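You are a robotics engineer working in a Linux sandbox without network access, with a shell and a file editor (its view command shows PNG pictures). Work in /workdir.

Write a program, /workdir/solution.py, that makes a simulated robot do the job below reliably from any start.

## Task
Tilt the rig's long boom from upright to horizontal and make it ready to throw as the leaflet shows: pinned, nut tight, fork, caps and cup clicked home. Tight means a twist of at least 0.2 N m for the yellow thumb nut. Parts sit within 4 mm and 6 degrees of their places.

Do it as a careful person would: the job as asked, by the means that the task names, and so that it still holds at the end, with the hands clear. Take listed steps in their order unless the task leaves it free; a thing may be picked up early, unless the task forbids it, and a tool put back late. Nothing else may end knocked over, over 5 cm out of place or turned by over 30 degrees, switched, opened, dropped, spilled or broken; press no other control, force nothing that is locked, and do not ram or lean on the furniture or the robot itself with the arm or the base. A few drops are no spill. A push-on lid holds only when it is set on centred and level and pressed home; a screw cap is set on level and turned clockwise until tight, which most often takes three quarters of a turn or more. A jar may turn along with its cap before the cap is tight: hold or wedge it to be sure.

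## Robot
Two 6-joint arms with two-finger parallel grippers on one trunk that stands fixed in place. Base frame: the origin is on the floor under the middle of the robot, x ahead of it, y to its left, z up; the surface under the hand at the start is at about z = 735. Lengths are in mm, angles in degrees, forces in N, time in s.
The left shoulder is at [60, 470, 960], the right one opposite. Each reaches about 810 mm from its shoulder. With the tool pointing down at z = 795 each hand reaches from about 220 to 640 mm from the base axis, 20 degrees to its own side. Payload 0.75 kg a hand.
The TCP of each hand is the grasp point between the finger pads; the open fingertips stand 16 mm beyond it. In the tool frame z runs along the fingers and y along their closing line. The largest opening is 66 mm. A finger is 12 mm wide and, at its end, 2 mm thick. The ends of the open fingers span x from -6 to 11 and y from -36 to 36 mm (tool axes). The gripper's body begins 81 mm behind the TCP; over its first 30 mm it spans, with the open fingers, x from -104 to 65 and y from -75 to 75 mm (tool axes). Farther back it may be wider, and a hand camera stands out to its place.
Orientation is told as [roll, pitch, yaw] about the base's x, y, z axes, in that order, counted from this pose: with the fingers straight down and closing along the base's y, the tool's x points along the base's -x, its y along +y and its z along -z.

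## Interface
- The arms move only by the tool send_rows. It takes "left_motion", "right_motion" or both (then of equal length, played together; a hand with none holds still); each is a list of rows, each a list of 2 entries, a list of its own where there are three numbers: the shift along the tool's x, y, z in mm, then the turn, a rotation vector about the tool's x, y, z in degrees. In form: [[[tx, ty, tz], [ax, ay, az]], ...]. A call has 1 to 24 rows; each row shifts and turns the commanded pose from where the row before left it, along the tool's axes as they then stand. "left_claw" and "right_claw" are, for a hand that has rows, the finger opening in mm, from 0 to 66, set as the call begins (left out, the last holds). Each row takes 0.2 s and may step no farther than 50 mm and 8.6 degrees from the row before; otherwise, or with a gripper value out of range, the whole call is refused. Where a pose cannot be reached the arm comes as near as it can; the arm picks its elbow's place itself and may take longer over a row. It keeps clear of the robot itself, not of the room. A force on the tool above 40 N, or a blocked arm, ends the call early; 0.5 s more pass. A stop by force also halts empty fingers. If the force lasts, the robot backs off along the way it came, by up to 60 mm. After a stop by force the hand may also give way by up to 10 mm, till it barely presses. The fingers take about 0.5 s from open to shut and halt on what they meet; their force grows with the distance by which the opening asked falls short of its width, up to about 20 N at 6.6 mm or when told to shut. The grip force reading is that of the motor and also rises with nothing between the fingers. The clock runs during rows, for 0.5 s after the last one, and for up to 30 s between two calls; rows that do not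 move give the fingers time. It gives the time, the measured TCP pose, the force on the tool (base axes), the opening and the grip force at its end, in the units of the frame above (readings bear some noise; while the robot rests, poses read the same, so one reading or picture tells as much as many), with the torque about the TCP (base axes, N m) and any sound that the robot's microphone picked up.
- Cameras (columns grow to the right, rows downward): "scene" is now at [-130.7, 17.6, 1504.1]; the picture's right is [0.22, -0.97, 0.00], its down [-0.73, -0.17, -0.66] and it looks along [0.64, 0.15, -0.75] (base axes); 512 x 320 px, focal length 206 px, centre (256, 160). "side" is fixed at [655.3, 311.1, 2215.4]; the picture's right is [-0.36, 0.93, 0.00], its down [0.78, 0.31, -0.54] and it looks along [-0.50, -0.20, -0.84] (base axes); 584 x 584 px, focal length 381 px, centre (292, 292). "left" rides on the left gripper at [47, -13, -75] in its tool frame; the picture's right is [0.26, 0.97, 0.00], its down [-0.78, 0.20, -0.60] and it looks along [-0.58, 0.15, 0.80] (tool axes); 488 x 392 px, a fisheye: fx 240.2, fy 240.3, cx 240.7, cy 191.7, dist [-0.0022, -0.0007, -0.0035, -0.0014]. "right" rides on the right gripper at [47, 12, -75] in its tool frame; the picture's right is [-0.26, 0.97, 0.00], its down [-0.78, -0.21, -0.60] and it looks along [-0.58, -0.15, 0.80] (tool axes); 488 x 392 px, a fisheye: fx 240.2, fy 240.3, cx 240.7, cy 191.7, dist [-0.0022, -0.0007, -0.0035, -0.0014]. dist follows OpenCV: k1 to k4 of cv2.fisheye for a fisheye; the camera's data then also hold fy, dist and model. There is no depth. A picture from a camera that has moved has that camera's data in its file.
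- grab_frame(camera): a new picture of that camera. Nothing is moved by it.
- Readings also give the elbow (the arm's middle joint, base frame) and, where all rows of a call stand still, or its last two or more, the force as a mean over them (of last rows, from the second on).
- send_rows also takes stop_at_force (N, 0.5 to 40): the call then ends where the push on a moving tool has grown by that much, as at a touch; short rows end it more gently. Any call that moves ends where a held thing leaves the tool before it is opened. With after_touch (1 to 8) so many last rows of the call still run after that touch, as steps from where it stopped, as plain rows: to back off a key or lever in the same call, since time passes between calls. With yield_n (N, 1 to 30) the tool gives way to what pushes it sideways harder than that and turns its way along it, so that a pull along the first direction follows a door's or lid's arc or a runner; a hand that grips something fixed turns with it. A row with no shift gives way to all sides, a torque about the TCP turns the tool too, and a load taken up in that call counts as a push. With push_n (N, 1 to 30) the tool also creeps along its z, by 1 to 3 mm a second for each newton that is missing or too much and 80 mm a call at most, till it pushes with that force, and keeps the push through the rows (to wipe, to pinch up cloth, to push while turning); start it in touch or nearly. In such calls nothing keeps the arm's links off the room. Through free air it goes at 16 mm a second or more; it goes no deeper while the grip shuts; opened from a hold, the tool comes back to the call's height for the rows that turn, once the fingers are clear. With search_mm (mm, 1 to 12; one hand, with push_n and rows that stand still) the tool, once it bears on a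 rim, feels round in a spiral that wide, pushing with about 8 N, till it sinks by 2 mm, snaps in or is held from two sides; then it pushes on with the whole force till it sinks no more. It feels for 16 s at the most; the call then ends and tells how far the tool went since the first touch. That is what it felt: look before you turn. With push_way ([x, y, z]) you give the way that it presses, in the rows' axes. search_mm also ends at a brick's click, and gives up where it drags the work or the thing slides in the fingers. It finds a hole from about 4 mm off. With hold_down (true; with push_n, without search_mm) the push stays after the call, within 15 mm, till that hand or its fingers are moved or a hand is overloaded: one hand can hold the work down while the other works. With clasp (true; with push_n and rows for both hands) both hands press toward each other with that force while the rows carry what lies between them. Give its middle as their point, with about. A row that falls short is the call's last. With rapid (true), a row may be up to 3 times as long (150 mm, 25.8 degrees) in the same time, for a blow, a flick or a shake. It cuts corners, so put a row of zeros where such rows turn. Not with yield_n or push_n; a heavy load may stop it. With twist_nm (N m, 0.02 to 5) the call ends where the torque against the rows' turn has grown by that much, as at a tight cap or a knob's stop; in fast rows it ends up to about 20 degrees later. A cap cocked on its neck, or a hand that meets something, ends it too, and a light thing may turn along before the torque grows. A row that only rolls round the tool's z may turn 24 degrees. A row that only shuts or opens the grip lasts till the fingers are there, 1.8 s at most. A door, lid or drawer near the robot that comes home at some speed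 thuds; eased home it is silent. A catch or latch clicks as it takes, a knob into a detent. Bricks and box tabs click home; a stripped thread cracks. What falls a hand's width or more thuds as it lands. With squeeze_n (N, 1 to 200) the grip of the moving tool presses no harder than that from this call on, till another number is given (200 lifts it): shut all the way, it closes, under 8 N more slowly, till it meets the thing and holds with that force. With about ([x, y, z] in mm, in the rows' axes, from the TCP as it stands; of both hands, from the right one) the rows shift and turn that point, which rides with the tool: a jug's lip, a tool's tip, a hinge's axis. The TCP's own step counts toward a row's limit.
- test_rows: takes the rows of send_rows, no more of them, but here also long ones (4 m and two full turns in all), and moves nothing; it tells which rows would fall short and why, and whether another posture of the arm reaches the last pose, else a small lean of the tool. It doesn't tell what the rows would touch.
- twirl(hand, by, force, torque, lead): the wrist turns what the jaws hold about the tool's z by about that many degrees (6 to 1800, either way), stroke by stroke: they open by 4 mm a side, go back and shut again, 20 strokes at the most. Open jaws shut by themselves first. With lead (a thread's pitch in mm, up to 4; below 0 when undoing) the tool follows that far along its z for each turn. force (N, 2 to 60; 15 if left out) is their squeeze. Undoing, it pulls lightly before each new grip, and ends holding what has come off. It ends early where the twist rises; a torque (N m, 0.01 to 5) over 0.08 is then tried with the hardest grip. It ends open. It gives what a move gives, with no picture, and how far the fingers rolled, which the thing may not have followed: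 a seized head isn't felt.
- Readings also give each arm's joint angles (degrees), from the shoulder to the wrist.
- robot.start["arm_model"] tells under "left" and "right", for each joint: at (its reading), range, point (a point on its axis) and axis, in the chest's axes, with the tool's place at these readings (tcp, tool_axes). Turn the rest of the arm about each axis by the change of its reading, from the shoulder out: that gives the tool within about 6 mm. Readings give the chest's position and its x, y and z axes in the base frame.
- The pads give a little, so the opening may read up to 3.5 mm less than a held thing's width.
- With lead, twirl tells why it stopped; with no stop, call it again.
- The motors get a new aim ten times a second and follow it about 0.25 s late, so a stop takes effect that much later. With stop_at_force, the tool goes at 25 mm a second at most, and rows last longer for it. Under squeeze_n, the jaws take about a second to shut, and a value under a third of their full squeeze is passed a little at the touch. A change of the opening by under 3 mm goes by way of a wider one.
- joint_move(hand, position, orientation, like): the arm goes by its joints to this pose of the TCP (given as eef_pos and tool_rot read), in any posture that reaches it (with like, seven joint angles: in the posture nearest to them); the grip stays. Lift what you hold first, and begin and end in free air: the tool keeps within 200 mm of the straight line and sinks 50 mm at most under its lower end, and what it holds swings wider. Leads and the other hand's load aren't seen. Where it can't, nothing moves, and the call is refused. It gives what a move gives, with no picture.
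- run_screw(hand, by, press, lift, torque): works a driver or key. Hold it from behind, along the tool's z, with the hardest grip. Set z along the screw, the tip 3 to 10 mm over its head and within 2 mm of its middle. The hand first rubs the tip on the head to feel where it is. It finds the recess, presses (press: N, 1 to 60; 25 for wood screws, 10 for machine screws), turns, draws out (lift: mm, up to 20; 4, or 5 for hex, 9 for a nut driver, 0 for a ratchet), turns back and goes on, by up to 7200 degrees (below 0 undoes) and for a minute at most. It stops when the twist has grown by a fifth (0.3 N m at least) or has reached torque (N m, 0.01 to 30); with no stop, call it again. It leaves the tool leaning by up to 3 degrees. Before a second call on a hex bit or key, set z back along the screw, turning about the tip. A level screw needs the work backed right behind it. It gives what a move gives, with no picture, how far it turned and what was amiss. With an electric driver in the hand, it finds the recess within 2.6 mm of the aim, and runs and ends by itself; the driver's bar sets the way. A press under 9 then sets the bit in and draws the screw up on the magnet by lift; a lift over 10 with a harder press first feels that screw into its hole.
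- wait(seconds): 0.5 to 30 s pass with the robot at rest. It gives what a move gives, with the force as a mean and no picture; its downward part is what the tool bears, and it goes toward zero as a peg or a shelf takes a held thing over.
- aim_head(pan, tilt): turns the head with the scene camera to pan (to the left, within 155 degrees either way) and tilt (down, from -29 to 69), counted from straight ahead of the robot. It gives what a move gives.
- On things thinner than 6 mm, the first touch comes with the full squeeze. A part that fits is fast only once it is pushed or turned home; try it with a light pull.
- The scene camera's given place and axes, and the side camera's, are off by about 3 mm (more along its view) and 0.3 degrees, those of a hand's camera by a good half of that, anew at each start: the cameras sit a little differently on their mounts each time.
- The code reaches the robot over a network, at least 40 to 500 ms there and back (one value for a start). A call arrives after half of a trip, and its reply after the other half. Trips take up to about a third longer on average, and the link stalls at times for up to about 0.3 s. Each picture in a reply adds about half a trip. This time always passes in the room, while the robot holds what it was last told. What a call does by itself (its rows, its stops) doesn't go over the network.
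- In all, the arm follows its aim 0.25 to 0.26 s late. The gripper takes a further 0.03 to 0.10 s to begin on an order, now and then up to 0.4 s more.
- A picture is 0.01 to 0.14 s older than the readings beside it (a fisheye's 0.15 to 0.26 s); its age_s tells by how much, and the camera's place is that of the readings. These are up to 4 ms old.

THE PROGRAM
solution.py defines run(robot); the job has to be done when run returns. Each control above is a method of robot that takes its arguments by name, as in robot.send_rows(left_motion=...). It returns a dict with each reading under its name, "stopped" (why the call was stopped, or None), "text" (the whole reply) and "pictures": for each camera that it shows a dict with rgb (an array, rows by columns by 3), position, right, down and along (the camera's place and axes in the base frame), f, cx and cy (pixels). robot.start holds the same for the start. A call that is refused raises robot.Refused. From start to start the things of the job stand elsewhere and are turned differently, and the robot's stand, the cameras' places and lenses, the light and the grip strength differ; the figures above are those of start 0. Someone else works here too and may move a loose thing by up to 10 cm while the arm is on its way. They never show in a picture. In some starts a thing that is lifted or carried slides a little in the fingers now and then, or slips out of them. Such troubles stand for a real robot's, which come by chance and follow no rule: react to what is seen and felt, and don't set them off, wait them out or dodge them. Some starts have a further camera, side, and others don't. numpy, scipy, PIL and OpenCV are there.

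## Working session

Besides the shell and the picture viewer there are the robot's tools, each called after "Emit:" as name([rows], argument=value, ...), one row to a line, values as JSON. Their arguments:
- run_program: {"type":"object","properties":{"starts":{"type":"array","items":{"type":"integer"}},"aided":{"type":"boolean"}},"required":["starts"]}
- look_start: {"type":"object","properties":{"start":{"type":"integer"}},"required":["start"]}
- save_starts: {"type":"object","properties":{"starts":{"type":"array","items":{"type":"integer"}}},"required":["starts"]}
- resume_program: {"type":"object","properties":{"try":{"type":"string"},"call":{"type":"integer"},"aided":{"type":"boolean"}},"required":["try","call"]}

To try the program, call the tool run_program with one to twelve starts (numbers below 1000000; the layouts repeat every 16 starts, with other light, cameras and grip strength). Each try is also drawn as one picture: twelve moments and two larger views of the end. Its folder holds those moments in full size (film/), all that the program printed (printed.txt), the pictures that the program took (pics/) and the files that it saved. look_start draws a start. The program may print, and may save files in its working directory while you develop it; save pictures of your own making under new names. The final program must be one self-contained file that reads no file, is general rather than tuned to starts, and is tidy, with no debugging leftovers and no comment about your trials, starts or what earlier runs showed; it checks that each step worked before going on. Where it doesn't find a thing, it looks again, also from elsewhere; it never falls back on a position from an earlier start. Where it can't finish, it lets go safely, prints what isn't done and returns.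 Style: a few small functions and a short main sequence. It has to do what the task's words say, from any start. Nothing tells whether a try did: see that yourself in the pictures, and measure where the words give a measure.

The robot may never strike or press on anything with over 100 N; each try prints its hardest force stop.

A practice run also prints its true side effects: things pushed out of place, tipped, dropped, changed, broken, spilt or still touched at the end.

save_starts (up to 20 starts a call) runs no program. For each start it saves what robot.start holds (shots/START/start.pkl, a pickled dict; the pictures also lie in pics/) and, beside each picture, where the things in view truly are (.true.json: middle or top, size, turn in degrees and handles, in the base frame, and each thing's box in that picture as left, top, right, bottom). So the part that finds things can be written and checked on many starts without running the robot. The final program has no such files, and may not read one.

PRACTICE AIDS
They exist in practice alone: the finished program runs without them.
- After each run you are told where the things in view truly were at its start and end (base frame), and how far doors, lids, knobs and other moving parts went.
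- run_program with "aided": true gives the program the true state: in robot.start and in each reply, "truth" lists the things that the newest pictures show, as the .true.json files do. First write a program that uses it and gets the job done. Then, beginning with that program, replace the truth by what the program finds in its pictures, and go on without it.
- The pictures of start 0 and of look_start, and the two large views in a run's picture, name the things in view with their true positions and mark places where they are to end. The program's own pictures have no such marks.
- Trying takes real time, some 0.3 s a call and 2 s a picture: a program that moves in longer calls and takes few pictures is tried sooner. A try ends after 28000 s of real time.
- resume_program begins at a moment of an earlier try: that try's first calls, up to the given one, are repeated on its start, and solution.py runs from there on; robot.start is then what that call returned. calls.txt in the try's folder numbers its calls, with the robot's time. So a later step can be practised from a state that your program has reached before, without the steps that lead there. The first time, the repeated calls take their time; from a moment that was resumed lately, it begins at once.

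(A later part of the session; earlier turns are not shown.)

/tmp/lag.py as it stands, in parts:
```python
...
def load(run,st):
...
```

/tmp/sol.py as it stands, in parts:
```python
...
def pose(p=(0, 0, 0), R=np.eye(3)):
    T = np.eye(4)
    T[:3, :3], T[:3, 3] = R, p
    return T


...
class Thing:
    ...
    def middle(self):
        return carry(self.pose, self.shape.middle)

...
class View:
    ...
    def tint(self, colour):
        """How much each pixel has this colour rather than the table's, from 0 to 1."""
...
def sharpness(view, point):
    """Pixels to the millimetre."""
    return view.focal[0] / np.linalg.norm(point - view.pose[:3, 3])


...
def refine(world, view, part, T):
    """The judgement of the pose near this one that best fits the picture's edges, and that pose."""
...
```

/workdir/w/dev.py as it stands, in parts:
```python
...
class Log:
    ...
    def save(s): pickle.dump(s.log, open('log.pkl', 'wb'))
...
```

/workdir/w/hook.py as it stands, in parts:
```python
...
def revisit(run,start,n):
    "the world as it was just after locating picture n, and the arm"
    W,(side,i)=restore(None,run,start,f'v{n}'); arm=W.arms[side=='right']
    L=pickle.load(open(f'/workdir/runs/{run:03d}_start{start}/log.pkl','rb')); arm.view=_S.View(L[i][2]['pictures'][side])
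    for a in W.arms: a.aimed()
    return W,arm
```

```bash
cd /workdir/w; cat > /tmp/s2.py <<'E'
import pickle,numpy as np
np.set_printoptions(precision=1,suppress=True,linewidth=200)
D=pickle.load(open('/tmp/D.pkl','rb'))
v=D['/workdir/runs/029_start38']['left']
L=pickle.load(open('/workdir/runs/029_start38/log.pkl','rb'))
print([(i,k['hand'][0],round(r['wall'],1)) for i,(n,k,r) in enumerate(L) if n=='joint_move'])
for x in v:
    n,k,r=L[int(x[0])]
    if len(k['left_motion'])>5 and x[0]<680 and np.abs(k['left_motion']).sum()>30: print(int(x[0]),len(k['left_motion']),x[1:7].round(),'%.1f %.1f'%(x[8]-x[14],x[9]-.65*x[15]),x[[7,10,11,12]],[l for l in r['text'].split('\n') if l and not l.startswith(('t:','left','right','chest','head','stops so'))])
E
python /tmp/s2.py; grep -n 'joint_move' -B1 -A3 ../runs/029_start38/calls.txt | head -20 | cut -c1-150
```

```text
[(1, 'l', 1.0), (3, 'r', 0.9), (140, 'r', 0.9), (671, 'l', 0.9), (705, 'l', 1.0)]
2 11 [  8. -27. 126.   0.  82.   8.] -1.1 0.4 [ 0.7 -0.  -0.3  0.7] []
7 15 [-40.  22.  93.  -7.  41.   8.] 1.1 0.3 [-0.2 -0.1 -0.4 -0.3] []
10 10 [-51.  39.  58.  12.  79. -52.] 1.5 0.4 [-0.1  0.1  0.  -0.2] []
13 17 [  8. -27. 126.   0.  82.   8.] -0.9 0.2 [ 0.4 -0.2  0.   0.4] []
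28 14 [-31.  22.  98.   2.  71.  42.] 1.4 -0.3 [0.1 0.1 0.2 0.3] []
31 9 [-41.  15. 110.   4.  61.  -5.] -1.0 -0.2 [-0.2  0.1  0.1 -0.1] []
34 12 [-56.  34.  74. -10.  38.   2.] 1.1 0.3 [-0.1 -0.2 -0.7  0.3] []
37 21 [  8. -27. 126.   0.  82.   8.] -0.7 0.0 [ 0.1 -0.   0.1  0.3] []
71 24 [-57.  10.  61.  -3.  69.  -1.] 0.2 1.0 [-0.2  0.5 -1.  -0.5] []
72 11 [-54.  39.  69.   3.  55.  -8.] 0.8 0.2 [-0.   0.1  0.  -0.5] []
75 6 [-54.  43.  68.   3.  54. -10.] 1.1 0.5 [-0.1 -0.3 -0.4  0.3] []
84 7 [-54.  43.  66.   3.  55. -10.] -1.2 0.2 [ 0.  -0.4 -0.2  0.4] []
85 20 [-60.  46.  62.  15.  68. -77.] 1.1 0.2 [ 0.2  0.3 -0.  -0.2] []
97 11 [-61.  45.  60.  15.  71. -77.] -1.0 0.4 [-0.1  0.1 -0.2 -0.1] []
100 22 [  8. -27. 125.  -0.  82.   8.] -0.9 0.4 [ 0.4  0.2 -0.2  0.6] []
141 24 [-20.  44.  87. -96.  71. 129.] 0.8 0.5 [-0.2 -0.6 -0.1  0.8] []
145 6 [ -25.   50.   82. -103.   68.  135.] 0.6 0.7 [-0.2 -0.5 -0.1  0.5] []
154 11 [-29.  48.  77. -90.  55. 122.] -0.8 0.1 [-0.2  0.7  0.2 -0.1] []
155 11 [-32.  48.  71. -70.  49. 103.] 0.6 0.5 [-0.2  0.4 -0.1  0.3] []
156 11 [-35.  50.  61. -47.  50.  82.] 0.8 1.1 [-0.3  0.2 -0.4  0.4] []
157 11 [-39.  55.  48. -27.  59.  64.] 1.2 1.1 [-0.2  0.3 -0.1  0.4] []
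163 11 [-37.  50.  50. -27.  62.  63.] -2.1 1.4 [ 0.1 -0.2 -0.5  0.9] []
164 9 [-32.  22.  85. -38.  65.  66.] -1.7 1.0 [ 0.2 -0.4 -0.5  0.7] []
167 17 [  8. -27. 126.  -0.  82.   8.] -0.9 0.1 [ 0.7  0.3 -0.2  0.7] []
332 17 [ -4.  49.  70. -34.  63. -76.] 1.3 0.2 [-0.1 -0.3 -0.2  0.2] []
335 6 [ -6.  52.  69. -35.  60. -76.] 1.4 0.0 [-0.  -0.1  0.2  0.3] []
344 7 [ -7.  51.  69. -35.  60. -78.] -1.1 -0.1 [-0.2  0.3  0.4  0.1] []
345 24 [-24.  25.  53. -20.  89. -17.] 0.7 0.3 [-0.2  0.1 -0.2  0.8] []
346 24 [-59.  45.  53.  19.  62. 112.] 0.5 1.9 [-0.5  0.8 -1.2  0.1] []
347 10 [-63.  56.  57.  28.  47. 121.] 0.1 2.0 [-0.4  1.1 -1.4 -0.9] []
351 7 [-63.  60.  53.  26.  48. 124.] 0.0 2.1 [-0.4  0.8 -1.3 -0.6] []
363 11 [-64.  53.  62.  27.  47. 122.] -1.8 1.5 [-0.6  1.2 -0.5 -1. ] []
366 24 [-32.  -0.  92.   4.  68.  19.] -1.5 0.6 [ 0.4 -0.2 -0.2  0.3] []
367 11 [  8. -27. 127.   0.  82.   7.] -1.0 0.4 [ 0.7 -0.3 -0.3  0.6] []
420 24 [-68.  41.  83.  92.  60. -33.] 0.5 1.4 [-0.4  1.6 -0.1 -1.5] []
421 8 [-67.  56.  70. 106.  52. -39.] 0.6 1.0 [-0.3  1.1  0.6 -1. ] []
424 7 [-65.  60.  63. 105.  51. -36.] 0.7 1.1 [-0.   1.2  0.2 -1.2] []
459 11 [-67.  58.  67. 102.  52. -35.] -1.0 2.0 [-0.3  1.8  0.4 -1.8] []
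460 24 [-15.  -7. 113.  28.  75.  -5.] -0.9 0.2 [ 0.5  0.  -0.1  0.2] []
461 7 [  7. -27. 126.   1.  82.   6.] -0.9 0.5 [ 0.9 -0.1 -0.5  1.3] []
463 22 [-55.  52.  58. -16.  70. -84.] 0.5 2.0 [-0.3 -0.2 -1.3  0.1] []
466 9 [-55.  56.  56. -16.  70. -77.] 1.4 1.1 [-0.4  0.  -0.7  0.5] []
474 7 [-56.  56.  55. -15.  71. -78.] -1.7 1.1 [-0.3  0.1 -0.6  0.1] []
475 21 [ -31.   37.   61.  -14.   74. -116.] 0.0 1.5 [-0.5 -0.2 -1.3  0.4] []
506 11 [ -30.   35.   70.  -15.   67. -113.] -1.4 0.9 [ 0.1  0.2 -0.4  0.2] []
509 19 [-23.  26. 109.  -7.  58. -17.] -1.3 0.9 [-0.1  0.5 -0.6  0.2] []
512 6 [-25.  29. 110.  -6.  55. -13.] 0.5 1.1 [-0.2  0.2 -1.1  0.5] []
520 7 [-26.  28. 110.  -5.  56. -10.] -1.1 0.6 [-0.1  0.4 -0.3  0.1] []
521 24 [ -30.   40.   56.  -15.   79. -101.] 1.0 1.4 [-0.  -0.  -0.5  0.5] []
561 11 [-29.  40.  57. -15.  79. -99.] -1.6 1.8 [ 0.   0.3 -1.   0.1] []
566 24 [-41.  13.  65. -16.  69.  35.] 0.2 1.2 [-0.6  0.3 -0.7  0.3] []
567 17 [-50.  32.  96.  18.  46. 106.] 0.2 1.8 [-0.3  0.9 -1.3 -0.8] []
570 9 [-49.  35.  97.  20.  41. 106.] 0.9 1.2 [ 0.   0.6 -1.3 -0.6] []
573 7 [-49.  38.  95.  20.  42.  99.] 1.1 0.9 [-0.4  0.9 -0.4 -0.8] []
579 8 [-48.  36.  93.  19.  46. 101.] -1.0 1.2 [-0.3  0.5 -1.1 -0.3] []
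580 24 [-39.  24.  69.  17.  81.  37.] -1.6 1.3 [-0.2  0.5 -0.9 -0.6] []
581 24 [-33.  34.  57.  -3.  83. -64.] 0.7 1.6 [-0.  -0.1 -1.2 -0.3] []
582 11 [ -31.   41.   54.  -15.   80. -103.] 0.2 2.0 [-0.1  0.1 -1.3  0.1] []
611 11 [-29.  34.  65. -16.  72. -98.] -1.2 0.6 [-0.   0.3 -0.1 -0. ] []
614 20 [-31.  36.  88.  -8.  68. -25.] 1.2 0.5 [ 0.1  0.3 -0.3  0.7] []
617 6 [-32.  39.  90.  -9.  63. -26.] 0.6 1.0 [-0.  -0.  -0.5  0.3] []
626 7 [-31.  37.  90. -10.  65. -30.] -1.3 0.6 [-0.   0.2 -0.6  0.2] []
627 24 [ -30.   40.   57.  -17.   79. -100.] 0.2 2.5 [-0.2  0.  -1.1  0.5] []
646 11 [-28.  35.  60. -19.  77. -98.] -1.9 1.7 [-0.   0.2 -0.9  0.5] []
649 12 [ -36.   44.   47.   -1.   87. -149.] 0.4 2.5 [-0.3  0.2 -1.  -0.2] []
1:1 1.4 s joint_move
2-2 4.4 s send_rows
3:3 5.5 s joint_move
4-4 9.1 s send_rows
5-5 10.5 s aim_head
6-6 10.8 s grab_frame
--
139-139 356.2 s send_rows
140:140 357.2 s joint_move
141-141 363.2 s send_rows
142-142 364.6 s send_rows
143-143 365.9 s wait
--
670-670 1354.6 s send_rows
671:671 1355.7 s joint_move
672-672 1357.0 s wait
673-673 1358.2 s wait
674-674 1359.6 s wait
--
704-704 1421.3 s send_rows
```

```bash
cd /workdir/w; cat src/b_models.py; cat src/g_plan.py
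```

```text
from a_geom import *


# ---------------------------------------------------------------- the kit and the hands
# The rig's frame lies on the table under the pivot, and the boom's at the pivot; the long arm points along -y.
# A colour is (log red / green, log blue / green) in a picture balanced on the table's wood.

WOOD, BLACK, GREY, WHITE = (0.18, -0.29), (0.06, -0.1), (0.04, -0.07), (0.04, -0.11)
SAME = np.eye(4)
SPECK = Shape().box((-2, 2), (-2, 2), (-2, 2), drawn=False)
PAD = 4.2  # the middle of the finger pads, along the tool's x
PADS = shift(PAD, 0, 11)
ASKEW = 3  # the cost of a crooked hold, which serves only to get a part out of a corner


def rig_shape():
    s = Shape().box((-41.8, 41.8), (-184.9, 75), (0, 8), 0.5, corner=2)
    s.holes([(x, 50 - 10 * k, 8) for x in (-34, 34) for k in range(22)], Z, 2.35)
    for x, y in itertools.product((-30, 30), (65, -175)):
        s.circle(np.array([x, y, 9.5]), Z, 3.65, 0.5)
    s.box((-16.3, 16.3), (-112.3, -87.7), (7, 22), 1)
    for g in (-1, 1):
        s.line((g * 8.3, -104.3, 22), (g * 8.3, -95.7, 22), Z, -g * X, mark=1)
        s.line((-7.3, -100 + g * 5.3, 22), (7.3, -100 + g * 5.3, 22), Z, -g * Y, mark=1)
    for g in (-1, 1):
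        s.box((g * 13.9, g * 22.1), (-6.2, 6.2), (7, 114), 0.8, corner=5)
        s.box((g * 13, g * 22), (-55, 55), (8, 21), drawn=False)
        for h in (-1, 1):
            foot, top = np.array([0, h * 40, 13.1]), np.array([0, h * 6, 71.5])
            s.box((g * 22, g * 30.1), (-4.9, 4.9), (-5, 72.6), 0.8, moved(between(Z, top - foot), foot), corner=5)
    return s.rod((-13, 0, 100), (13, 0, 100), 10, drawn=False)


def boom_shape():
    s = Shape().box((-8, 8), (-192.8, 82), (-5.9, 5.9), 0.8, corner=3)
    for g in (-1, 1):
        s.holes([(g * 8, 10 * k - 0.4, 0) for k in range(-18, 8)], g * X, 2.4)
    for y in (-148, -184):
        s.rod((0, y, 5.9), (0, y, 24.3), 2.75, (None, 0.5))
    return s.rod((0, 65, 5.9), (0, 65, 9), 12).rod((0, 65, 9), (0, 65, 57.2), 3.75, (None, 0.3))


def holder_shape():
    s = Shape().box((-29, 29), (-72, 69), (0, 8), 0.5).box((-16, 16), (-53, -29), (8, 23), 0.8)
    return s.rod((0, 32, 8), (0, 32, 12), 17, (None, 0.3)).holes([(0, 32, 12)], Z, 14)


def leaflet_shape():
    s = Shape().hull([(x, y, z) for x, z in ((0, 0), (132, 267), (193, 0)) for y in (-210, 210)])
    foot, top, front = np.array([0, 210, 1]), np.array([66, 210, 133]), unit((-2, 0, 1))
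    for g in (-1, 1):
        s.line(foot * [1, g, 1], top * [1, g, 1], front, unit(g * Y - 3 * front))
    return s.line(foot * [1, -1, 1], foot, front, unit(-Z - 3 * front))


def fork_shape():
    s = Shape((-0.38, -0.16)).box((-7.7, 7.7), (-4.8, 4.8), (0, 11.5), 0.5).box((-9, 9), (-9.05, 9.05), (10.6, 83.9), 0.8)
    for g in (-1, 1):
        s.holes([(g * 9, 0, 19.7 + 10 * k) for k in range(5)], g * X, 2.35)
    for g in (-1, 1):
        s.box((g * 9.1, g * 16.4), (-9.05, 9.05), (69.8, 111), 1.2)
        s.holes([(g * 16.4, 0, 100.4)], g * X, 3.1).holes([(g * 9.1, 0, 100.4)], -g * X, 3.1)
    return s


def pin_shape():
    s = Shape((0.76, -0.2)).box((-10, 10), (-9, 9), (-9, 9), 3)
    return s.rod((10, 0, 0), (47.3, 0, 0), 2.85, (None, None)).ball((47.3, 0, 0), 2.85)


def extension_shape():
    s = Shape(WHITE).box((-8.8, 8.8), (-148, 9.3), (0, 10.1), 0.6, corner=4)
    for z, normal in ((10.1, Z), (0, -Z)):
        s.holes([(0, 0, z), (0, -36, z)], normal, 3.25).holes([(0, -51.2 - 10 * k, z) for k in range(8)], normal, 2.55)
    return s.rod((0, -135.5, 10.1), (0, -135.5, 18), 2.9, (None, 0.5))


def round_shape(colour, radius, height, bevel, bore=None):
    s = Shape(colour).rod((0, 0, 0), (0, 0, height), radius, bevel)
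    return s.holes([(0, 0, height)], Z, bore) if bore else s


def finger_edges(opening):
    """The fingers' sharp edges in the tool's frame."""
    s = Shape().hull(np.vstack([np.eye(3), -np.ones(3)]) - 300 * Z)
    far, near, tip = np.array([-1.2, -0.1, 16.4]), np.array([8.2, 3.2, 16.4]), np.array([10, 0, 16.4])
    lines = [(far, (-27.4, 7.2, -56), 0.03, 0.85, (-0.1, -1, 0.1), (-1, 0, 0.35)),
             (near, (18.8, 25.6, -36), 0.03, 0.8, (1, 0, 0.16), (0, 1, 0.4)), (far, tip, 0.1, 0.9, -Y, Z)]
    for g, (a, b, begin, end, one, other) in itertools.product((-1, 1), lines):
        mirror = np.array([1, g, 1])
        s.line(*((a + (b - a) * t + Y * opening / 2) * mirror for t in (begin, end)), unit(one) * mirror, unit(other) * mirror)
    return s


def add_fingers(s, opening):
    blade = [(x, y, 16) for x in (-1, 10) for y in (0, 2.5)] + [(19, 5, -36), (19, 25.6, -36)]
    blade += [(x, y, -56) for x in (-27.4, 19) for y in (7.2, 25.6)]
    root = [(x, y, z) for x, z in ((18, -36), (25, -43), (28, -50), (27, -58), (22, -81), (-26, -81), (-27, -56)) for y in (6.5, 25.6)]
    for g, corners in itertools.product((-1, 1), (blade, root)):
        s.hull((corners + Y * opening / 2) * [1, g, 1])
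    return s


@functools.lru_cache(None)
def finger_shape(opening):
    """What the hand hides from its own camera."""
    return add_fingers(Shape(), opening).box((-60, -30), (-300, 300), (-111, -54), drawn=False)


@functools.lru_cache(None)
def hand_shape(sign, opening):
    s = add_fingers(Shape(), opening)
    for box in (((-24, 26), (-75, 75), (-111, -78)), ((-105, -20), (-25, 25), (-136, -98)),
                ((20, 66), (0, 26 * sign), (-100, -70)), ((-32, 32), (-32, 32), (-225, -111))):
        s.box(*box, drawn=False)
    return s


class Thing:
    """Something on the table. A part also has ways to rest, turns that leave it alike, and places to grip it.

    A grip is a point, the closing line, the width there and a cost. The nose is the point that enters its seat first.
    """

    def __init__(self, name, shape, rests=(SAME,), twins=(SAME,), grips=(), mass=0.02, nose=(0, 0, 0)):
        self.name, self.shape, self.mass, self.nose = name, shape, mass, np.array(nose, float)
        self.twins, self.grips, self.round = np.array(twins), grips, len(twins) > 4
        self.rests = [moved(T, -Z * carry(T, shape.points)[:, 2].min()) for T in rests]
        self.pose, self.fixed, self.merit, self.last = None, shape.colour is None, 0.0, None

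    def middle(self):
        return carry(self.pose, self.shape.middle)

    def lose(self):
        """Keep only where it was last."""
        if self.pose is not None:
            self.last, self.pose, self.fixed, self.merit = self.middle(), None, False, 0.0

    def holds(self):
        """Every way to hold it: the tool's poses in its frame, the widths and the costs."""
        found = []
        for (point, line, width, cost), a, (depth, shallow) in itertools.product(
                self.grips, range(0, 360, 15), ((11, 0), (7, 0.1), (4.5, 0.3), (3, 0.9))):
            T = pose(point) @ between(Y, line) @ turn(Y * a) @ shift(-PAD, 0, depth - 16)
            if min(apart(hand_shape(sign, round(width) + 4), self.shape, inv(T), 2) for sign in (-1, 1)) > 0.5:
                found.append((T, width, cost + shallow))
        return [np.array(column) for column in zip(*found)]

    def allow_askew(self):
        """Add holds that are shallow, off the middle and turned, as far as the fingertips still close on it."""
        rng, found = np.random.default_rng(0), list(zip(*self.holds))
        for T, width, cost in found * (3 if self.round else 16):
            T = T @ PADS @ twist(rng.uniform((0, -6, -6, -20, 0, -20), (0, 6, 0, 20, 0, 20)) * rng.integers(2, size=6)) @ inv(PADS)
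            if self.shape.gap(carry(T, [(PAD, 0, 14)]))[0] < -1:
                found.append((T, width + 2, cost + ASKEW))
        self.holds = [np.array(column) for column in zip(*found)]


def boom():
    return Thing("boom", boom_shape(), grips=[((0, -y, 0), g * line, width, (170 - y) / 200) for y in (60, 130, 166) for g in (-1, 1)
                                              for line, width in ((X, 16), (Z, 11.8))])


def joint():
    """The boom with the extension and a cap on it, as something to pinch from below and above."""
    return Thing("joint", SPECK, twins=[turn(Y * a) for a in (0, -10, 10)], grips=[((-3, 0, 0), g * Z, 36, 0) for g in (-1, 1)])


def kit():
    """The loose parts, in the leaflet's order."""
    spun = [turn(Z * a) for a in range(0, 360, 15)]
    side, over = turn(X * 90), turn(X * 180)
    fork = Thing("fork", fork_shape(), (SAME, side, turn(Y * 82.8)), (SAME, turn(Z * 180)), [
        ((0, 0, 77), Y, 18, 0), ((0, 0, 55), Y, 18, 0), ((0, 0, 52), X, 18, 0), ((0, 0, 80), X, 33, 0.1), ((0, 0, 101), X, 33, 0.5)], 0.04)
    pin = Thing("pin", pin_shape(), (SAME, turn(Y * -90)), [turn(X * a) for a in range(0, 360, 90)], [((-1, 0, 0), Y, 18, 0)], nose=(50, 0, 0))
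    extension = Thing("extension", extension_shape(), (SAME, turn(Y * 90), turn(Y * -90), turn(X * -3.1) @ turn(Y * 180)), nose=(0, -18, 0),
                      grips=[((0, y, z), g * X, 17.6, cost) for y, cost in ((-18, 0.8), (-45, 0), (-70, 0.3), (-100, 1.5))
                             for z in (6, 8) for g in (-1, 1)])
    cap = round_shape(BLACK, 7.4, 14, (0.3, 1.7))
    caps = [Thing("cap", cap, (SAME, side), spun, [((0, 0, 8), Y, 15, 0)]) for _ in range(2)]
    cup = round_shape((0.46, 0.16), 23, 24, (0.5, 0.5), 20).holes([(0, 0, 9.8)], Z, 3.35)
    cup = Thing("cup", cup, (SAME, over, side), spun, [((0, 0, 14), Y, 46, 0)])
    disc = round_shape(GREY, 25, 11.9, (0.7, 0.7), 4.75)
    discs = [Thing("disc", disc, (SAME,), spun, [((0, 0, 7), Y, 50, 0), ((0, 0, 8.5), Y, 50, 0.6)], 0.15) for _ in range(3)]
    nut = Thing("nut", round_shape((0.2, -0.95), 12.8, 15, (0.8, 0.8), 4.4), (SAME, side), spun, [((0, 0, 9), Y, 25, 0)])
    ball = Thing("ball", Shape((0.6, -0.74)).ball((0, 0, 0), 26), (SAME,), spun, [((0, 0, 0), Y, 52, 0)])
    return [fork, pin, extension, *caps, cup, *discs, nut, ball]
from f_see import *


# ---------------------------------------------------------------- choosing how to hold a part

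class Site:
    """The postures in which an arm can hold a part at a pose, by hold and twin, and what each costs.

    The part leaves or comes by the shift out; the open hand goes along its fingers. The camera should show the marks.
    """

    def __init__(self, world, arm, part, T, out=Z * 30, spare=20, marks=None):
        self.world, self.arm, self.part, self.pose, self.out, self.marks = world, arm, part, T, out, marks
        self.openings = np.minimum(part.holds[1] + spare, 66)
        self.tools = T @ part.twins @ part.holds[0][:, None]
        self.postures = arm.angles(self.tools)
        self.costs = np.where(T[2, 3] - self.extent(-Z) > TABLE + 1.2, strain(self.postures), np.inf)
        self.checked = np.zeros(self.costs.shape, bool)

    def extent(self, way):
        """How far the hand stands out this way from the part."""
        corners = hand_shape(self.arm.sign, round(self.openings.max())).points
        return (way @ self.tools[..., :3, :3] @ corners[ConvexHull(corners).vertices].T).max(axis=-1) + (self.tools - self.pose)[..., :3, 3] @ way

    def confirm(self, hold):
        """Whether the cheapest posture for this hold has been checked for room already; if not, it is now."""
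        k = hold, self.costs[hold].argmin()
        if self.checked[k]:
            return True
        T, cost = self.tools[k], 0.0
        for tool, wanted in ((T, 7), (moved(T, self.out), 7), (moved(T, self.out / 2), 7), (T @ shift(z=-20), 7), (T @ shift(z=-45), 12)):
            a = self.arm.angles(tool)
            room = self.world.room(self.arm, a, self.openings[hold], [self.part], 13, table=False) if np.isfinite(strain(a)) else -1
            cost = max(cost, (max(wanted - room, 0) / 4) ** 2 + 0.3 * strain(a)) if room > 0.8 else np.inf
            if cost == np.inf:
                break
        if self.marks is not None and cost < np.inf:
            cost += max(1.5 - 5 * outlook(self.world, self.arm, self.arm.angles(moved(T, self.out)), self.marks).mean(), 0)
        self.costs[k] += cost
        self.checked[k] = True
        return False

    def tool(self, hold):
        return self.tools[hold, self.costs[hold].argmin()]


def common_hold(part, sites, worst=12.0, extra=0.0):
    """The cheapest hold that serves at all these sites, and its cost."""
    while True:
        costs = part.holds[2] + extra + sum(site.costs.min(axis=1) for site in sites)
        hold = costs.argmin()
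        if costs[hold] > worst:
            return None, np.inf
        if all(site.confirm(hold) for site in sites):
            return hold, costs[hold]


def seat_sites(world, part):
    """A part's seat for either arm. The cup's hand has to leave room for the other, which clamps the extension."""
    (seat, way, length), marks = world.seat(part), carry(world.rig.pose, world.rig.shape.points[::25])
    sites, inward = [Site(world, arm, part, seat, -way * (length + 24), 10, marks) for arm in world.arms], world.rig.pose[:3, 1]
    if part.name == "cup":
        sites = [min(sites, key=lambda site: site.arm.shoulder @ inward)]
        sites[0].costs += np.maximum(sites[0].extent(inward) - 80, 0) / 15
    return sites


def leanings(part):
    """The cost of each hold at the seat: the camera should see the pin's shaft and look down at the rest."""
    tools, barred = part.holds[0], np.where(part.holds[2] < ASKEW, 0, np.inf)
    sight = unit(part.nose - (tools @ (47, 0, -75, 1))[:, :3])
    if part.name == "pin":
        return barred + 20 * np.maximum(sight[:, 0] - 0.86, 0) + np.maximum(0.7 - sight[:, 0], 0)
    aslant, leaning = 1 - sight[:, 2] ** 2, 1 + tools[:, 2, 2]
    return barred + aslant * (0.6 if part.name in ("fork", "ball") else 2) + leaning * (3 if part.name in ("disc", "nut") else 1)


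def direct(part, T, seats, worst=12.0):
    """The best way to take a part from pose T to one of its seat's sites: the cost, the hold and the two sites."""
    plans = []
    for seat in seats:
        start = Site(seat.world, seat.arm, part, T)
        hold, cost = common_hold(part, (start, seat), worst, leanings(part))
        plans.append((cost, hold, start, seat))
        worst = min(worst, cost)
    return min(plans, key=lambda plan: plan[0])


def bare_spots(world, part, arms, shunned=()):
    """Poses on bare table, before the rig or beyond it and well away from the shunned parts, at which these arms might set a part down."""
    points = table_grid(15).reshape(-1, 3)
    x, y, _ = carry(inv(world.rig.pose), points).T
    near = np.any([np.linalg.norm(points - arm.shoulder, axis=1) < 710 for arm in arms], axis=0)
    points = points[near & world.in_zone(points, 55) & (x < np.where(y < -340, 20, -80)) & (y > -510) & (points[:, 1] < 330)]
    rests = part.rests + part.rests[:1] * 4 + [max(part.rests, key=lambda rest: rest[2, :3] @ part.pose[2, :3])] * 3
    for gap, point in itertools.product((25, 25, 16, 10, 10, 10), world.rng.permutation(points)):
        T = turn(Z * world.rng.uniform(0, 360)) @ rests[world.rng.integers(len(rests))]
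        T = moved(T, point - carry(T, part.shape.middle) * [1, 1, 0])
        if all(np.linalg.norm(other.middle() - point) > 200 for other in shunned) and world.in_zone(carry(T, part.shape.points), 25).all():
            if world.gap(part.shape, T, [part], 30, table=False) >= gap:
                yield T


def relay(world, part, seats, shunned=()):
    """The best way to set a part down where a hand can take it on to its seat: the cost in all, the hold and the two sites."""
    starts, best = [Site(world, arm, part, part.pose) for arm in world.arms], (np.inf, None, None, None)
    starts = [start for start in starts if common_hold(part, [start])[1] < np.inf]
    for tried, T in enumerate(bare_spots(world, part, [start.arm for start in starts], shunned)):
        if tried >= (50 if best[0] < 20 else 600):
            break
        for start in starts:
            goal = Site(world, start.arm, part, T, spare=12)
            hold, cost = common_hold(part, (start, goal), min(best[0], 12))
            if hold is not None:
                cost += min(direct(part, T, seats, min(best[0] - cost, 12))[0], 20) + (T[2, 2] < 0.9)
                best = min(best, (cost, hold, start, goal), key=lambda plan: plan[0])
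    return best
```

```bash
cd /workdir/w; cat src/c_vision.py
```

```text
from b_models import *


# ---------------------------------------------------------------- pictures

class View:
    """A picture, its lens and the camera's pose in the base frame."""

    def __init__(self, picture):
        self.rgb = np.asarray(picture["rgb"], np.float32)
        self.smooth = cv2.GaussianBlur(self.rgb, (0, 0), 0.6)
        self.focal = np.array([picture["f"], picture.get("fy", picture["f"])], float)
        self.centre = np.array([picture["cx"], picture["cy"]], float) - 0.5
        self.dist = picture.get("dist")
        axes = Rotation.from_matrix(np.array([picture["right"], picture["down"], picture["along"]]).T)
        self.pose = pose(picture["position"], axes.as_matrix())
        self.fingers, self.tints = [], {}
        lit = cv2.morphologyEx((self.smooth.max(axis=2) > 5).astype(np.uint8), cv2.MORPH_CLOSE, np.ones((9, 9), np.uint8))
        self.usable = cv2.erode(lit, np.ones((9, 9), np.uint8), borderValue=0) > 0

    def bent(self, theta):
        return theta * (1 + sum(k * theta ** (2 * i + 2) for i, k in enumerate(self.dist)))

    def project(self, points):
        """Pixels of points given in the camera's frame."""
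        if self.dist is None:
            return points[..., :2] / np.maximum(points[..., 2:], 1e-3) * self.focal + self.centre
        r = np.maximum(np.hypot(points[..., 0], points[..., 1]), 1e-9)
        scale = self.bent(np.minimum(np.arctan2(r, points[..., 2]), 1.6)) / r
        return points[..., :2] * scale[..., None] * self.focal + self.centre

    def pixels(self, points):
        return self.project(carry(inv(self.pose), points))

    def rays(self, pixels):
        """Directions in the base frame."""
        flat = (np.asarray(pixels, float) - self.centre) / self.focal
        r = np.maximum(np.linalg.norm(flat, axis=-1, keepdims=True), 1e-9)
        theta = np.arctan(r) if self.dist is None else r
        for _ in range(0 if self.dist is None else 4):
            theta = theta + r - self.bent(np.minimum(theta, 1.4)) - np.maximum(theta - 1.4, 0)
        return np.concatenate([flat / r * np.sin(theta), np.cos(theta)], axis=-1) @ self.pose[:3, :3].T

    def on_level(self, pixels, height):
        rays = self.rays(pixels)
        return self.pose[:3, 3] + rays * (height - self.pose[2, 3]) / np.minimum(rays[..., 2:], -1e-3)

    def inside(self, pixels):
        col, row = np.round(pixels).astype(int).T
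        rows, cols = self.usable.shape
        return (col >= 0) & (col < cols) & (row >= 0) & (row < rows) & self.usable[np.clip(row, 0, rows - 1), np.clip(col, 0, cols - 1)]

    def open_to(self, points, blockers=()):
        """Which points, in the camera's frame, show in the picture; blockers are shapes with poses in that frame."""
        seen = self.inside(self.project(points)) & (points[:, 2] > 1)
        for shape, T, grow in list(blockers) + self.fingers:
            if seen.any():
                back = inv(T)
                seen[seen] = ~shape.hides(back[:3, 3], carry(back, points[seen]), grow)
        return seen

    def hues(self):
        """Each pixel's colour and lightness, balanced on the table's wood."""
        grid = np.mgrid[4:self.rgb.shape[1]:6, 4:self.rgb.shape[0]:6].reshape(2, -1).T
        ground, (red, green, blue) = self.on_level(grid, TABLE), self.smooth[grid[:, 1], grid[:, 0]].T
        wood = (ground[:, 0] > 220) & (ground[:, 0] < 750) & (np.abs(ground[:, 1] + 100) < 600) & (green > 45)
        wood &= (red > 1.2 * blue) & (red < 2.6 * blue) & (red > green) & (red < 1.5 * green)
        white = np.median(np.c_[red, green, blue][wood], axis=0) if wood.sum() > 20 else np.array([190, 155, 112])
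        level = np.log(self.smooth * (np.array([200, 165, 120]) / white).astype(np.float32) + 12)
        return level[..., ::2] - level[..., 1:2], level.mean(axis=2) - 5.136

    def tint(self, colour):
        """How much each pixel has this colour rather than the table's, from 0 to 1."""
        if colour not in self.tints:
            hue, light = self.hues
            way = np.subtract(colour, WOOD, dtype=np.float32)
            span = np.linalg.norm(way)
            off = hue - np.float32(WOOD)
            along, across = off @ way / span ** 2, off @ (way[::-1] * np.float32([1, -1])) / span
            if colour == BLACK:
                tint = np.clip((-0.5 - light) / 0.5, 0, 1) * np.exp(-(across / 0.18) ** 4)
            elif colour in (GREY, WHITE):
                tint = np.interp(along, (0.15, 0.75, 1.45, 1.85), (0, 1, 1, 0)) * np.exp(-(across / 0.09) ** 4)
                tint *= np.interp(light, (-1.6, -1.2, 0.22, 0.36) if colour == GREY else (-0.75, -0.1, 2, 3), (0, 1, 1, 0))
            else:
                tint = np.clip(1.4 * along - 0.1, 0, 1) * np.exp(-(across / (0.08 + 0.25 * span * np.maximum(along, 0))) ** 4)
            self.tints[colour] = tint.astype(np.float32)
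        return self.tints[colour]

    def odd(self):
        """How unlike the table's wood each pixel is, from 0 to 1."""
        hue, light = self.hues
        off = hue - np.float32(WOOD)
        return np.clip(np.maximum(np.linalg.norm(off, axis=2) / 0.12 - 0.6, -light / 0.2 - 3), 0, 1)

    def free(self):
        """The pixels that the hand leaves free."""
        free = self.usable.copy()
        for shape, T, _ in self.fingers:
            free &= ~self.outline(shape, self.pose @ T, 2)
        return free

    def outline(self, shape, T, grow=0):
        """The pixels that a shape at pose T in the base frame covers."""
        mask = np.zeros(self.usable.shape, np.uint8)
        for cloud in shape.clouds:
            points = carry(inv(self.pose) @ T, cloud)
            pixels = self.project(points[points[:, 2] > 0.1 * np.abs(points[:, :2]).max(axis=1)])
            if len(pixels) > 2:
                cv2.fillConvexPoly(mask, cv2.convexHull(np.round(pixels * 8).astype(np.int32)), 1, shift=3)
        return cv2.dilate(mask, np.ones((2 * grow + 1,) * 2, np.uint8)) > 0


def sample(image, pixels):
    pixels = np.asarray(pixels, np.float32)
    return cv2.remap(image, pixels[..., 0], pixels[..., 1], cv2.INTER_LINEAR, borderMode=cv2.BORDER_REPLICATE)


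class Trace:
    """The visible edges of a shape at pose T in the camera's frame, and the picture's edges near each of them."""

    def __init__(self, view, shape, T, blockers=(), reach=4.0):
        self.view, self.colour, eye = view, shape.colour, inv(T)[:3, 3]
        rows = shape.facing(eye)
        rows = rows[rows[:, 10] >= 0]
        rows = rows[~shape.hides(eye, rows[:, :3] + 0.5 * unit(eye - rows[:, :3]), 0.25, rows[:, 11].astype(int))]
        seen = view.open_to(carry(T, rows[:, :3]), blockers)
        rows, self.shown = rows[seen], seen.sum() / max(len(seen), 1)
        self.points, self.kind = rows[:, :3], rows[:, 10]
        self.pixels = view.project(carry(T, self.points))
        along = (view.project(carry(T, self.points + 0.1 * rows[:, 3:6])) - self.pixels) * 10
        out = view.project(carry(T, self.points + 0.1 * rows[:, 6:9])) - self.pixels
        self.normal = unit(np.c_[along[:, 1], -along[:, 0]])
        self.normal *= np.where(np.sum(self.normal * out, 1) < 0, -1, 1)[:, None]
        sharp = np.clip(2.4 * view.focal[0] / np.linalg.norm(self.points - eye, axis=1) - 0.7, 0.01, 1)
        self.weight = np.minimum(np.linalg.norm(along, axis=1) * rows[:, 9] / 4, 1) * np.choose(self.kind.astype(int), [0.3, 1, sharp])
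        if len(rows) and reach:
            self.search(reach)

    def profile(self, reach):
        """The strength of the picture's edges across each sample, every half pixel."""
        steps = np.arange(-reach - 1, reach + 1.01, 0.5)
        line = self.pixels[:, None] + self.normal[:, None] * steps[:, None]
        side = self.normal[:, None, ::-1] * [0.6, -0.6]
        colours = (sample(self.view.smooth, line + side) + sample(self.view.smooth, line - side)) / 2
        change = colours[:, 2:] - colours[:, :-2]
        size = np.where((self.kind == 2)[:, None], np.maximum(change.mean(axis=2), 0), np.sqrt(np.mean(change ** 2, axis=2)))
        return size / (colours.mean(axis=(1, 2))[:, None] + 25)

    def search(self, reach):
        size = self.profile(reach)
        left, mid, right = size[:, :-2], size[:, 1:-1], size[:, 2:]
        peak = np.where((mid > left) & (mid >= right), mid, 0)
        place = np.arange(-reach, reach + 0.01, 0.5) + 0.25 * np.clip((right - left) / np.maximum(2 * mid - left - right, 1e-6), -1, 1)
        if self.colour is not None:
            within = sample(self.view.tint(self.colour), self.pixels[:, None] + self.normal[:, None] * (place[..., None] - 2))
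            peak = peak * np.where((self.kind == 1)[:, None], np.clip(2 * within, 0.1, 1), 1)
        best = np.argsort(-peak, axis=1)[:, :3]
        self.places = np.take_along_axis(place, best, 1)
        peak = np.take_along_axis(peak, best, 1)
        self.strength = peak ** 2 / (peak ** 2 + 0.035 ** 2) * np.sqrt(peak / np.maximum(peak[:, :1], 1e-6))

    def misfit(self, T, width):
        """Each sample's distance from its edge in pixels, its weight, and its slope by a twist of the shape."""
        at = carry(T, self.points)
        pixels = self.view.project(at)
        off = np.sum((pixels - self.pixels) * self.normal, 1)[:, None] - self.places
        trust = self.strength / (1 + (off / width) ** 2) ** 2
        pick = np.arange(len(off)), trust.argmax(axis=1)
        push = np.stack([np.sum((self.view.project(at + 0.05 * axis) - pixels) * self.normal, 1) for axis in T[:3, :3].T], 1) * 20
        return off[pick], trust[pick] * self.weight, np.c_[push, np.cross(self.points, push) * RAD]

    def share(self, T):
        """The share of the visible edges that the picture bears out."""
        return self.misfit(T, 1.5)[1].sum() / self.weight.sum() if len(self.points) else 0.0


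PIXEL_NOISE = 0.7


def fit(terms, prior, start=None, reaches=(6, 3, 2)):
    """Fit parameters x to pictures. A term is (view, shape, x -> pose in the camera's frame, x -> blockers).

    prior holds the spread of each parameter about zero, or is an information matrix.
    Returns x, the information that the pictures gave, the share of edges borne out, and their amount.
    """
    prior = np.diag(1 / np.square(prior, dtype=float)) if np.ndim(prior) == 1 else prior
    x = np.zeros(len(prior)) if start is None else np.array(start, float)
    for reach in reaches:
        traces = [(Trace(view, shape, place(x), blockers(x), reach), place) for view, shape, place, blockers in terms]
        traces = [(trace, place) for trace, place in traces if len(trace.points)]
        chains = [slope(lambda v, back=inv(place(x)): small_twist(back @ place(v)), x) for _, place in traces]
        for width in np.geomspace(reach, max(reach / 3, 1.0), 4):
            told, pull = np.zeros_like(prior), -prior @ x
            for (trace, place), chain in zip(traces, chains):
                off, weight, rate = trace.misfit(place(x), width)
                rate = rate @ chain
                told += rate.T @ (rate * weight[:, None]) / PIXEL_NOISE ** 2
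                pull -= rate.T @ (off * weight) / PIXEL_NOISE ** 2
            x = x + np.linalg.solve(told + prior, pull)
    amount = sum(trace.weight.sum() for trace, _ in traces)
    return x, told, sum(trace.share(place(x)) * trace.weight.sum() for trace, place in traces) / max(amount, 1e-6), amount


def small_twist(T):
    return np.r_[T[:3, 3], np.array([T[2, 1] - T[1, 2], T[0, 2] - T[2, 0], T[1, 0] - T[0, 1]]) / (2 * RAD)]


def edge_maps(view, blur):
    """How strong the picture's edges are across each of eight directions."""
    dx, dy = (cv2.Sobel(view.smooth, cv2.CV_32F, *order) / 8 for order in ((1, 0), (0, 1)))
    level = cv2.GaussianBlur(view.smooth.mean(axis=2), (0, 0), 3) + 25
    maps = []
    for a in np.arange(8) * np.pi / 8:
        across, along = (np.mean((dx * np.cos(b) + dy * np.sin(b)) ** 2, axis=2) / level ** 2 for b in (a, a + np.pi / 2))
        size = np.maximum(across - along, 0) / (across + along + 0.04 ** 2) * view.usable
        size = cv2.GaussianBlur(size.astype(np.float32), (0, 0), blur)
        maps.append(size - 0.7 * cv2.GaussianBlur(size, (0, 0), 6))
    return np.array(maps)


def few(traces, places, count):
    """Some evenly spread edge samples, in the camera's frame, and which of the eight directions each faces."""
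    points = np.vstack([carry(T, trace.points) for trace, T in zip(traces, places)])
    normal, weight = np.vstack([t.normal for t in traces]), np.concatenate([t.weight for t in traces])
    keep = np.searchsorted(np.cumsum(weight), np.linspace(0, weight.sum(), count + 2)[1:-1])
    return points[keep].astype(np.float32), np.round(np.arctan2(normal[keep, 1], normal[keep, 0]) * 8 / np.pi).astype(int) % 8


def agreement(view, maps, points, way):
    """How well each set of points lies on the picture's edges."""
    pixels = view.project(points)
    col, row = (np.clip(np.round(pixels[..., k]), 0, maps.shape[2 - k] - 1).astype(int) for k in (0, 1))
    return maps[way, row, col].mean(axis=1)


def peaks(scores, places, count):
    """The best few of the scores whose places lie more than 1 apart."""
    scores, found = np.array(scores), []
    for _ in range(count):
        found.append(scores.argmax())
        scores[np.linalg.norm(places - places[found[-1]], axis=1) < 1] = -np.inf
    return found


def swings(view, traces, places, limit, count=4):
    """Turns of the camera, best first, that lay the traced shapes on the picture's edges."""
    maps, (points, way) = edge_maps(view, 1.2), few(traces, places, 400)
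    flat, roll = np.arange(-limit, limit + 0.01, 0.45), np.arange(-limit, limit + 0.01, 1.5)
    grid = np.array([v for v in itertools.product(flat, flat, roll) if np.linalg.norm(v) <= 1.1 * limit])
    turns = grid @ between(Z, points.mean(axis=0))[:3, :3].T
    scores = [agreement(view, maps, points @ Rotation.from_rotvec(some, degrees=True).as_matrix().astype(np.float32), way)
              for some in np.array_split(turns, 1 + len(turns) // 1000)]
    return turns[peaks(np.concatenate(scores), grid * [1, 1, 0.3], count)]


def on_table(T, x):
    """A pose after a slide and a turn on the table."""
    return moved(pose(T[:3, 3], turn(Z * x[2])[:3, :3] @ T[:3, :3]), (x[0], x[1], 0))


def sweep(view, shapes, spots, yaws, blockers=()):
    """The pose on the table at which these shapes, each at its own offset, best lie on the picture's edges."""
    maps, back, middle, scores = edge_maps(view, 1.3), inv(view.pose), spots.mean(axis=0), []
    offsets = ((spots - middle) @ view.pose[:3, :3]).astype(np.float32)
    for yaw in yaws:
        places = [back @ pose(middle) @ turn(Z * yaw) @ T for _, T in shapes]
        points, way = few([Trace(view, shape, T, reach=0) for (shape, _), T in zip(shapes, places)], places, 90)
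        scores.append(agreement(view, maps, points + offsets[:, None], way))
    grid, fits = np.array([(*spot[:2], yaw) for yaw in yaws for spot in spots]), []
    for k in peaks(np.concatenate(scores), grid / [25, 25, 12], 10):
        start = on_table(shift(z=TABLE), grid[k])
        terms = [(view, shape, lambda x, T=T: back @ on_table(start, x) @ T, lambda x: blockers) for shape, T in shapes]
        x, _, share, _ = fit(terms, (30, 30, 10), reaches=(4, 3, 2))
        fits.append((share, on_table(start, x)))
    return max(fits, key=lambda found: found[0])
```

```bash
cd /workdir/w; grep -n -B4 'TROUBLE the .* is not' ../runs/029_start36/trace.txt | grep -v '^[0-9]*-   mv\|locate' | cut -c1-170 | head -30; echo; grep -h 'refit disc' ../runs/02[5-9]*/trace.txt | awk '{printf "%s/%s ", $(NF-2),$(NF-1)}'; echo;  grep -h 'refit nut' ../runs/02[5-9]*/trace.txt | awk '{printf "%s/%s ", $(NF-2),$(NF-1)}'; echo;  grep -h 'refit pin' ../runs/02[5-9]*/trace.txt | awk '{printf "%s/%s ", $(NF-2),$(NF-1)}'; echo; grep -h 'refit ball' ../runs/02[5-9]*/trace.txt | awk '{printf "%s/%s ", $(NF-2),$(NF-1)}'; echo; grep -h 'refit extension' ../runs/02[5-9]*/trace.txt | awk '{printf "%s/%s ", $(NF-2),$(NF-1)}'
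```

```text
427-look right 39 4.2s [ 60.  45.  78.  20.  31. 140.] dis 0.67:1
428:  TROUBLE the cup is not where it was
--
436-> reach_for
439-look right 41 3.4s [ 58.  47.  74.  26.  37. 125.] nut* 0.47:1
440:  TROUBLE the cup is not where it was
--
583-< let_go None 7s
585-look left 54 3.1s [-25.  32.  73. -19.  79. -65.] 
586- refit disc [ 0.3 -0.3 -0.8 -0.6 -0.   0. ] 0.29 0.95 8
587:  TROUBLE the disc is not on the rig
--
604-> reach_for
607-look left 59 3.1s [-27.  17. 125. -15.  50. -26.] 
608:  TROUBLE the disc is not where it was

1.05/0.95 1.03/0.96 1.00/1.00 0.95/0.96 1.02/0.95 1.03/1.00 1.02/0.95 1.02/0.95 1.11/0.96 0.81/0.95 0.82/0.93 0.97/0.95 0.96/0.96 1.04/1.00 1.04/0.96 1.14/0.96 1.04/0.96 0.86/0.94 0.87/0.95 1.04/0.95 0.86/0.95 0.93/1.00 1.00/0.95 0.98/0.95 0.97/1.00 0.95/0.95 1.03/0.95 0.93/0.97 0.29/0.95 0.97/0.96 0.82/0.96 0.98/0.97 0.99/0.95 0.99/0.96 0.95/0.97 
1.00/1.00 0.00/0.85 0.90/1.00 0.00/0.92 0.82/1.00 0.90/1.00 0.80/1.00 0.94/1.00 0.88/1.00 0.95/1.00 0.88/1.00 0.62/1.00 0.00/1.00 0.92/1.00 
1.21/0.49 1.20/0.49 1.09/0.73 1.19/0.49 0.89/0.51 1.07/0.51 1.20/0.48 1.08/0.71 0.96/0.74 1.11/0.50 0.41/0.78 1.16/0.49 1.05/0.49 1.16/0.51 1.04/0.51 0.94/0.75 0.99/0.78 1.18/0.51 0.99/0.52 
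1.11/1.00 1.10/1.00 0.99/1.00 1.10/1.00 1.18/1.00 1.19/1.00 1.17/1.00 1.17/1.00 
0.85/0.97 1.10/0.90 0.97/0.88 1.03/0.53 1.15/0.54 1.14/0.52 1.10/0.54 1.17/0.54 1.08/0.53 1.05/0.54 1.17/0.53 1.08/0.97 0.97/0.26 0.90/0.59 1.14/0.36 1.23/0.45 1.15/0.41 1.16/0.45 1.17/0.46 1.14/0.44 1.20/0.45 1.17/0.41 1.18/0.47 1.15/0.42 1.16/0.47 1.12/0.39 1.18/0.47 1.15/0.40 1.17/0.43 1.17/0.46 1.15/0.44 1.20/0.45 1.15/0.44 1.18/0.46 1.20/0.51 1.24/0.53 1.23/0.51 1.20/0.54 1.20/0.54 1.22/0.53 1.22/0.55 1.21/0.52 0.95/0.97 1.05/0.92 0.99/0.82 0.91/0.45 0.93/0.51 0.82/0.49 1.05/0.53 0.92/0.96 0.81/0.44 1.09/0.82 1.13/0.54 1.17/0.52 0.79/0.98 1.10/0.57 1.08/0.78 1.16/0.48 1.14/0.47 1.05/0.96 1.07/0.69 1.03/0.84 0.94/0.52 1.03/0.51 0.96/0.50 0.99/0.48 1.05/0.49 0.11/0.48 0.11/0.51 0.10/0.59 1.03/0.97 0.84/0.32 0.95/0.52 1.09/0.45 1.11/0.52 0.98/0.97 1.05/0.92 0.89/0.52 0.81/0.45 0.93/0.48 1.03/0.96 1.14/0.69 1.01/0.91 1.11/0.46 1.15/0.52 0.99/0.97 1.08/0.61 0.99/0.86 0.91/0.55 0.97/0.57 0.94/0.56 0.08/0.97 0.98/0.98 1.09/0.94 0.87/0.91 0.91/0.49 1.01/0.53 1.01/0.49 1.01/0.54 0.99/0.53 1.12/0.55 0.95/0.52 1.11/0.53 1.17/0.33 0.00/0.00 0.99/0.52 1.04/0.53 1.13/0.51 1.08/0.53 1.07/0.55 1.03/0.55 1.04/0.53 1.01/0.56 1.01/0.53 1.16/0.53 1.02/0.53 1.02/0.99 0.96/0.95 0.99/0.91 1.10/0.50 1.05/0.53 1.08/0.97 0.80/0.43 1.12/0.76 1.11/0.37 1.21/0.44 1.04/0.97 1.13/0.55 1.15/0.80 0.89/0.47 1.11/0.51 1.15/0.73 0.87/0.97 1.15/0.54 1.07/0.78 1.12/0.53 1.14/0.53 1.04/0.96 0.90/0.95 0.92/0.91 0.86/0.50 1.05/0.53 0.92/0.98 1.06/0.88 0.93/0.91 1.06/0.51 1.13/0.52 
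```

```bash
cd /workdir/w; cat > /tmp/x.py <<'E'
import sys; sys.path[:0]=['/workdir/w','/workdir/w/src']
from hook import *
from h_work import *
from PIL import Image
rows=[]
for n,name in ((39,'cup'),(41,'cup'),(54,'disc'),(59,'disc')):
    W,arm=revisit(29,36,n); v=arm.view
    part=[p for p in W.parts if p.name==name][0]
    im=np.array(Image.open(f'/workdir/runs/029_start36/o{n:03d}.jpg').resize((488,392)))
    t=(v.tint(part.shape.colour)*255).astype(np.uint8)[::-1,::-1]
    rows.append(np.vstack([im,np.dstack([t]*3)]))
    for p in W.parts:
        if p.name==name and p.pose is not None:
            print(n,name,p.pose[:3,3].round(),p.pose[2,2].round(2),p.merit,np.round(refine(W,v,p,p.pose)[:3],2), np.round(sharpness(v,p.middle()),2))
Image.fromarray(np.hstack(rows)).save('/tmp/m.png')
E
python - < /tmp/x.py; sed -n '418,440p' ../runs/029_start36/trace.txt | grep -v '   mv' | cut -c1-170
```

```text
39 cup [330.  99. 735.] 1.0 0.6467391304347826 [ 0.4  1.  22.4] 1.74
41 cup [331.  98. 735.] 1.0 0.7743020446611109 [ 0.4  1.  22. ] 1.74
54 disc [451. 192. 844.] 1.0 0.3840546227768589 [0.3 0.9 7.8] 1.58
54 disc [277. 317. 735.] 1.0 0.12527129049154925 [ 0.1  1.  -5.2] 0.7
54 disc [246.  84. 735.] 1.0 0.2031581677394491 [0. 0. 0.] 0.69
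59 disc [275. 304. 735.] 1.0 0.6619419511221694 [0.4 1.  9.6] 1.63
59 disc [246.  85. 735.] 1.0 0.41084431582019626 [0. 0. 0.] 0.95
look left 38 3.2s [ -48.   43.   56.  -17.   55. -144.] 
 refit extension [-0.3  1.3  0.5  0.7 -0.  -0.1] 1.07 0.78 67
== end True t 599 call 302 tilt -0.1
##### mount cup
pick cup right [   6.    0.   16.   -0. -150.   -0.] [ 60.  54.  69.  19.  31. 141.]
> reach_for
 locate 177 [ 0.7  0.   0.1 -0.  -0.1  0.1] tilt -0.15
look right 39 4.2s [ 60.  45.  78.  20.  31. 140.] dis 0.67:1
  TROUBLE the cup is not where it was
!!! Mishap: the cup is not where it was.
== end False t 616 call 308 tilt -0.1
##### mount cup
 locate 319 [-0.4 -0.2  0.  -0.2 -0.  -0. ] tilt -0.07
look right 40 4.5s [67. 38. 68. -8. 61. 64.] cup* 0.77:0 dis* 0.64:0 dis* 0.13:13 nut* 0.51:1 bal 0.95:1
pick cup right [   6.    0.   16.   -0. -150.   -0.] [ 59.  56.  66.  26.  36. 127.]
> reach_for
 locate 173 [ 0.5 -0.1  0.1 -0.  -0.1  0. ] tilt -0.07
look right 41 3.4s [ 58.  47.  74.  26.  37. 125.] nut* 0.47:1
  TROUBLE the cup is not where it was
```

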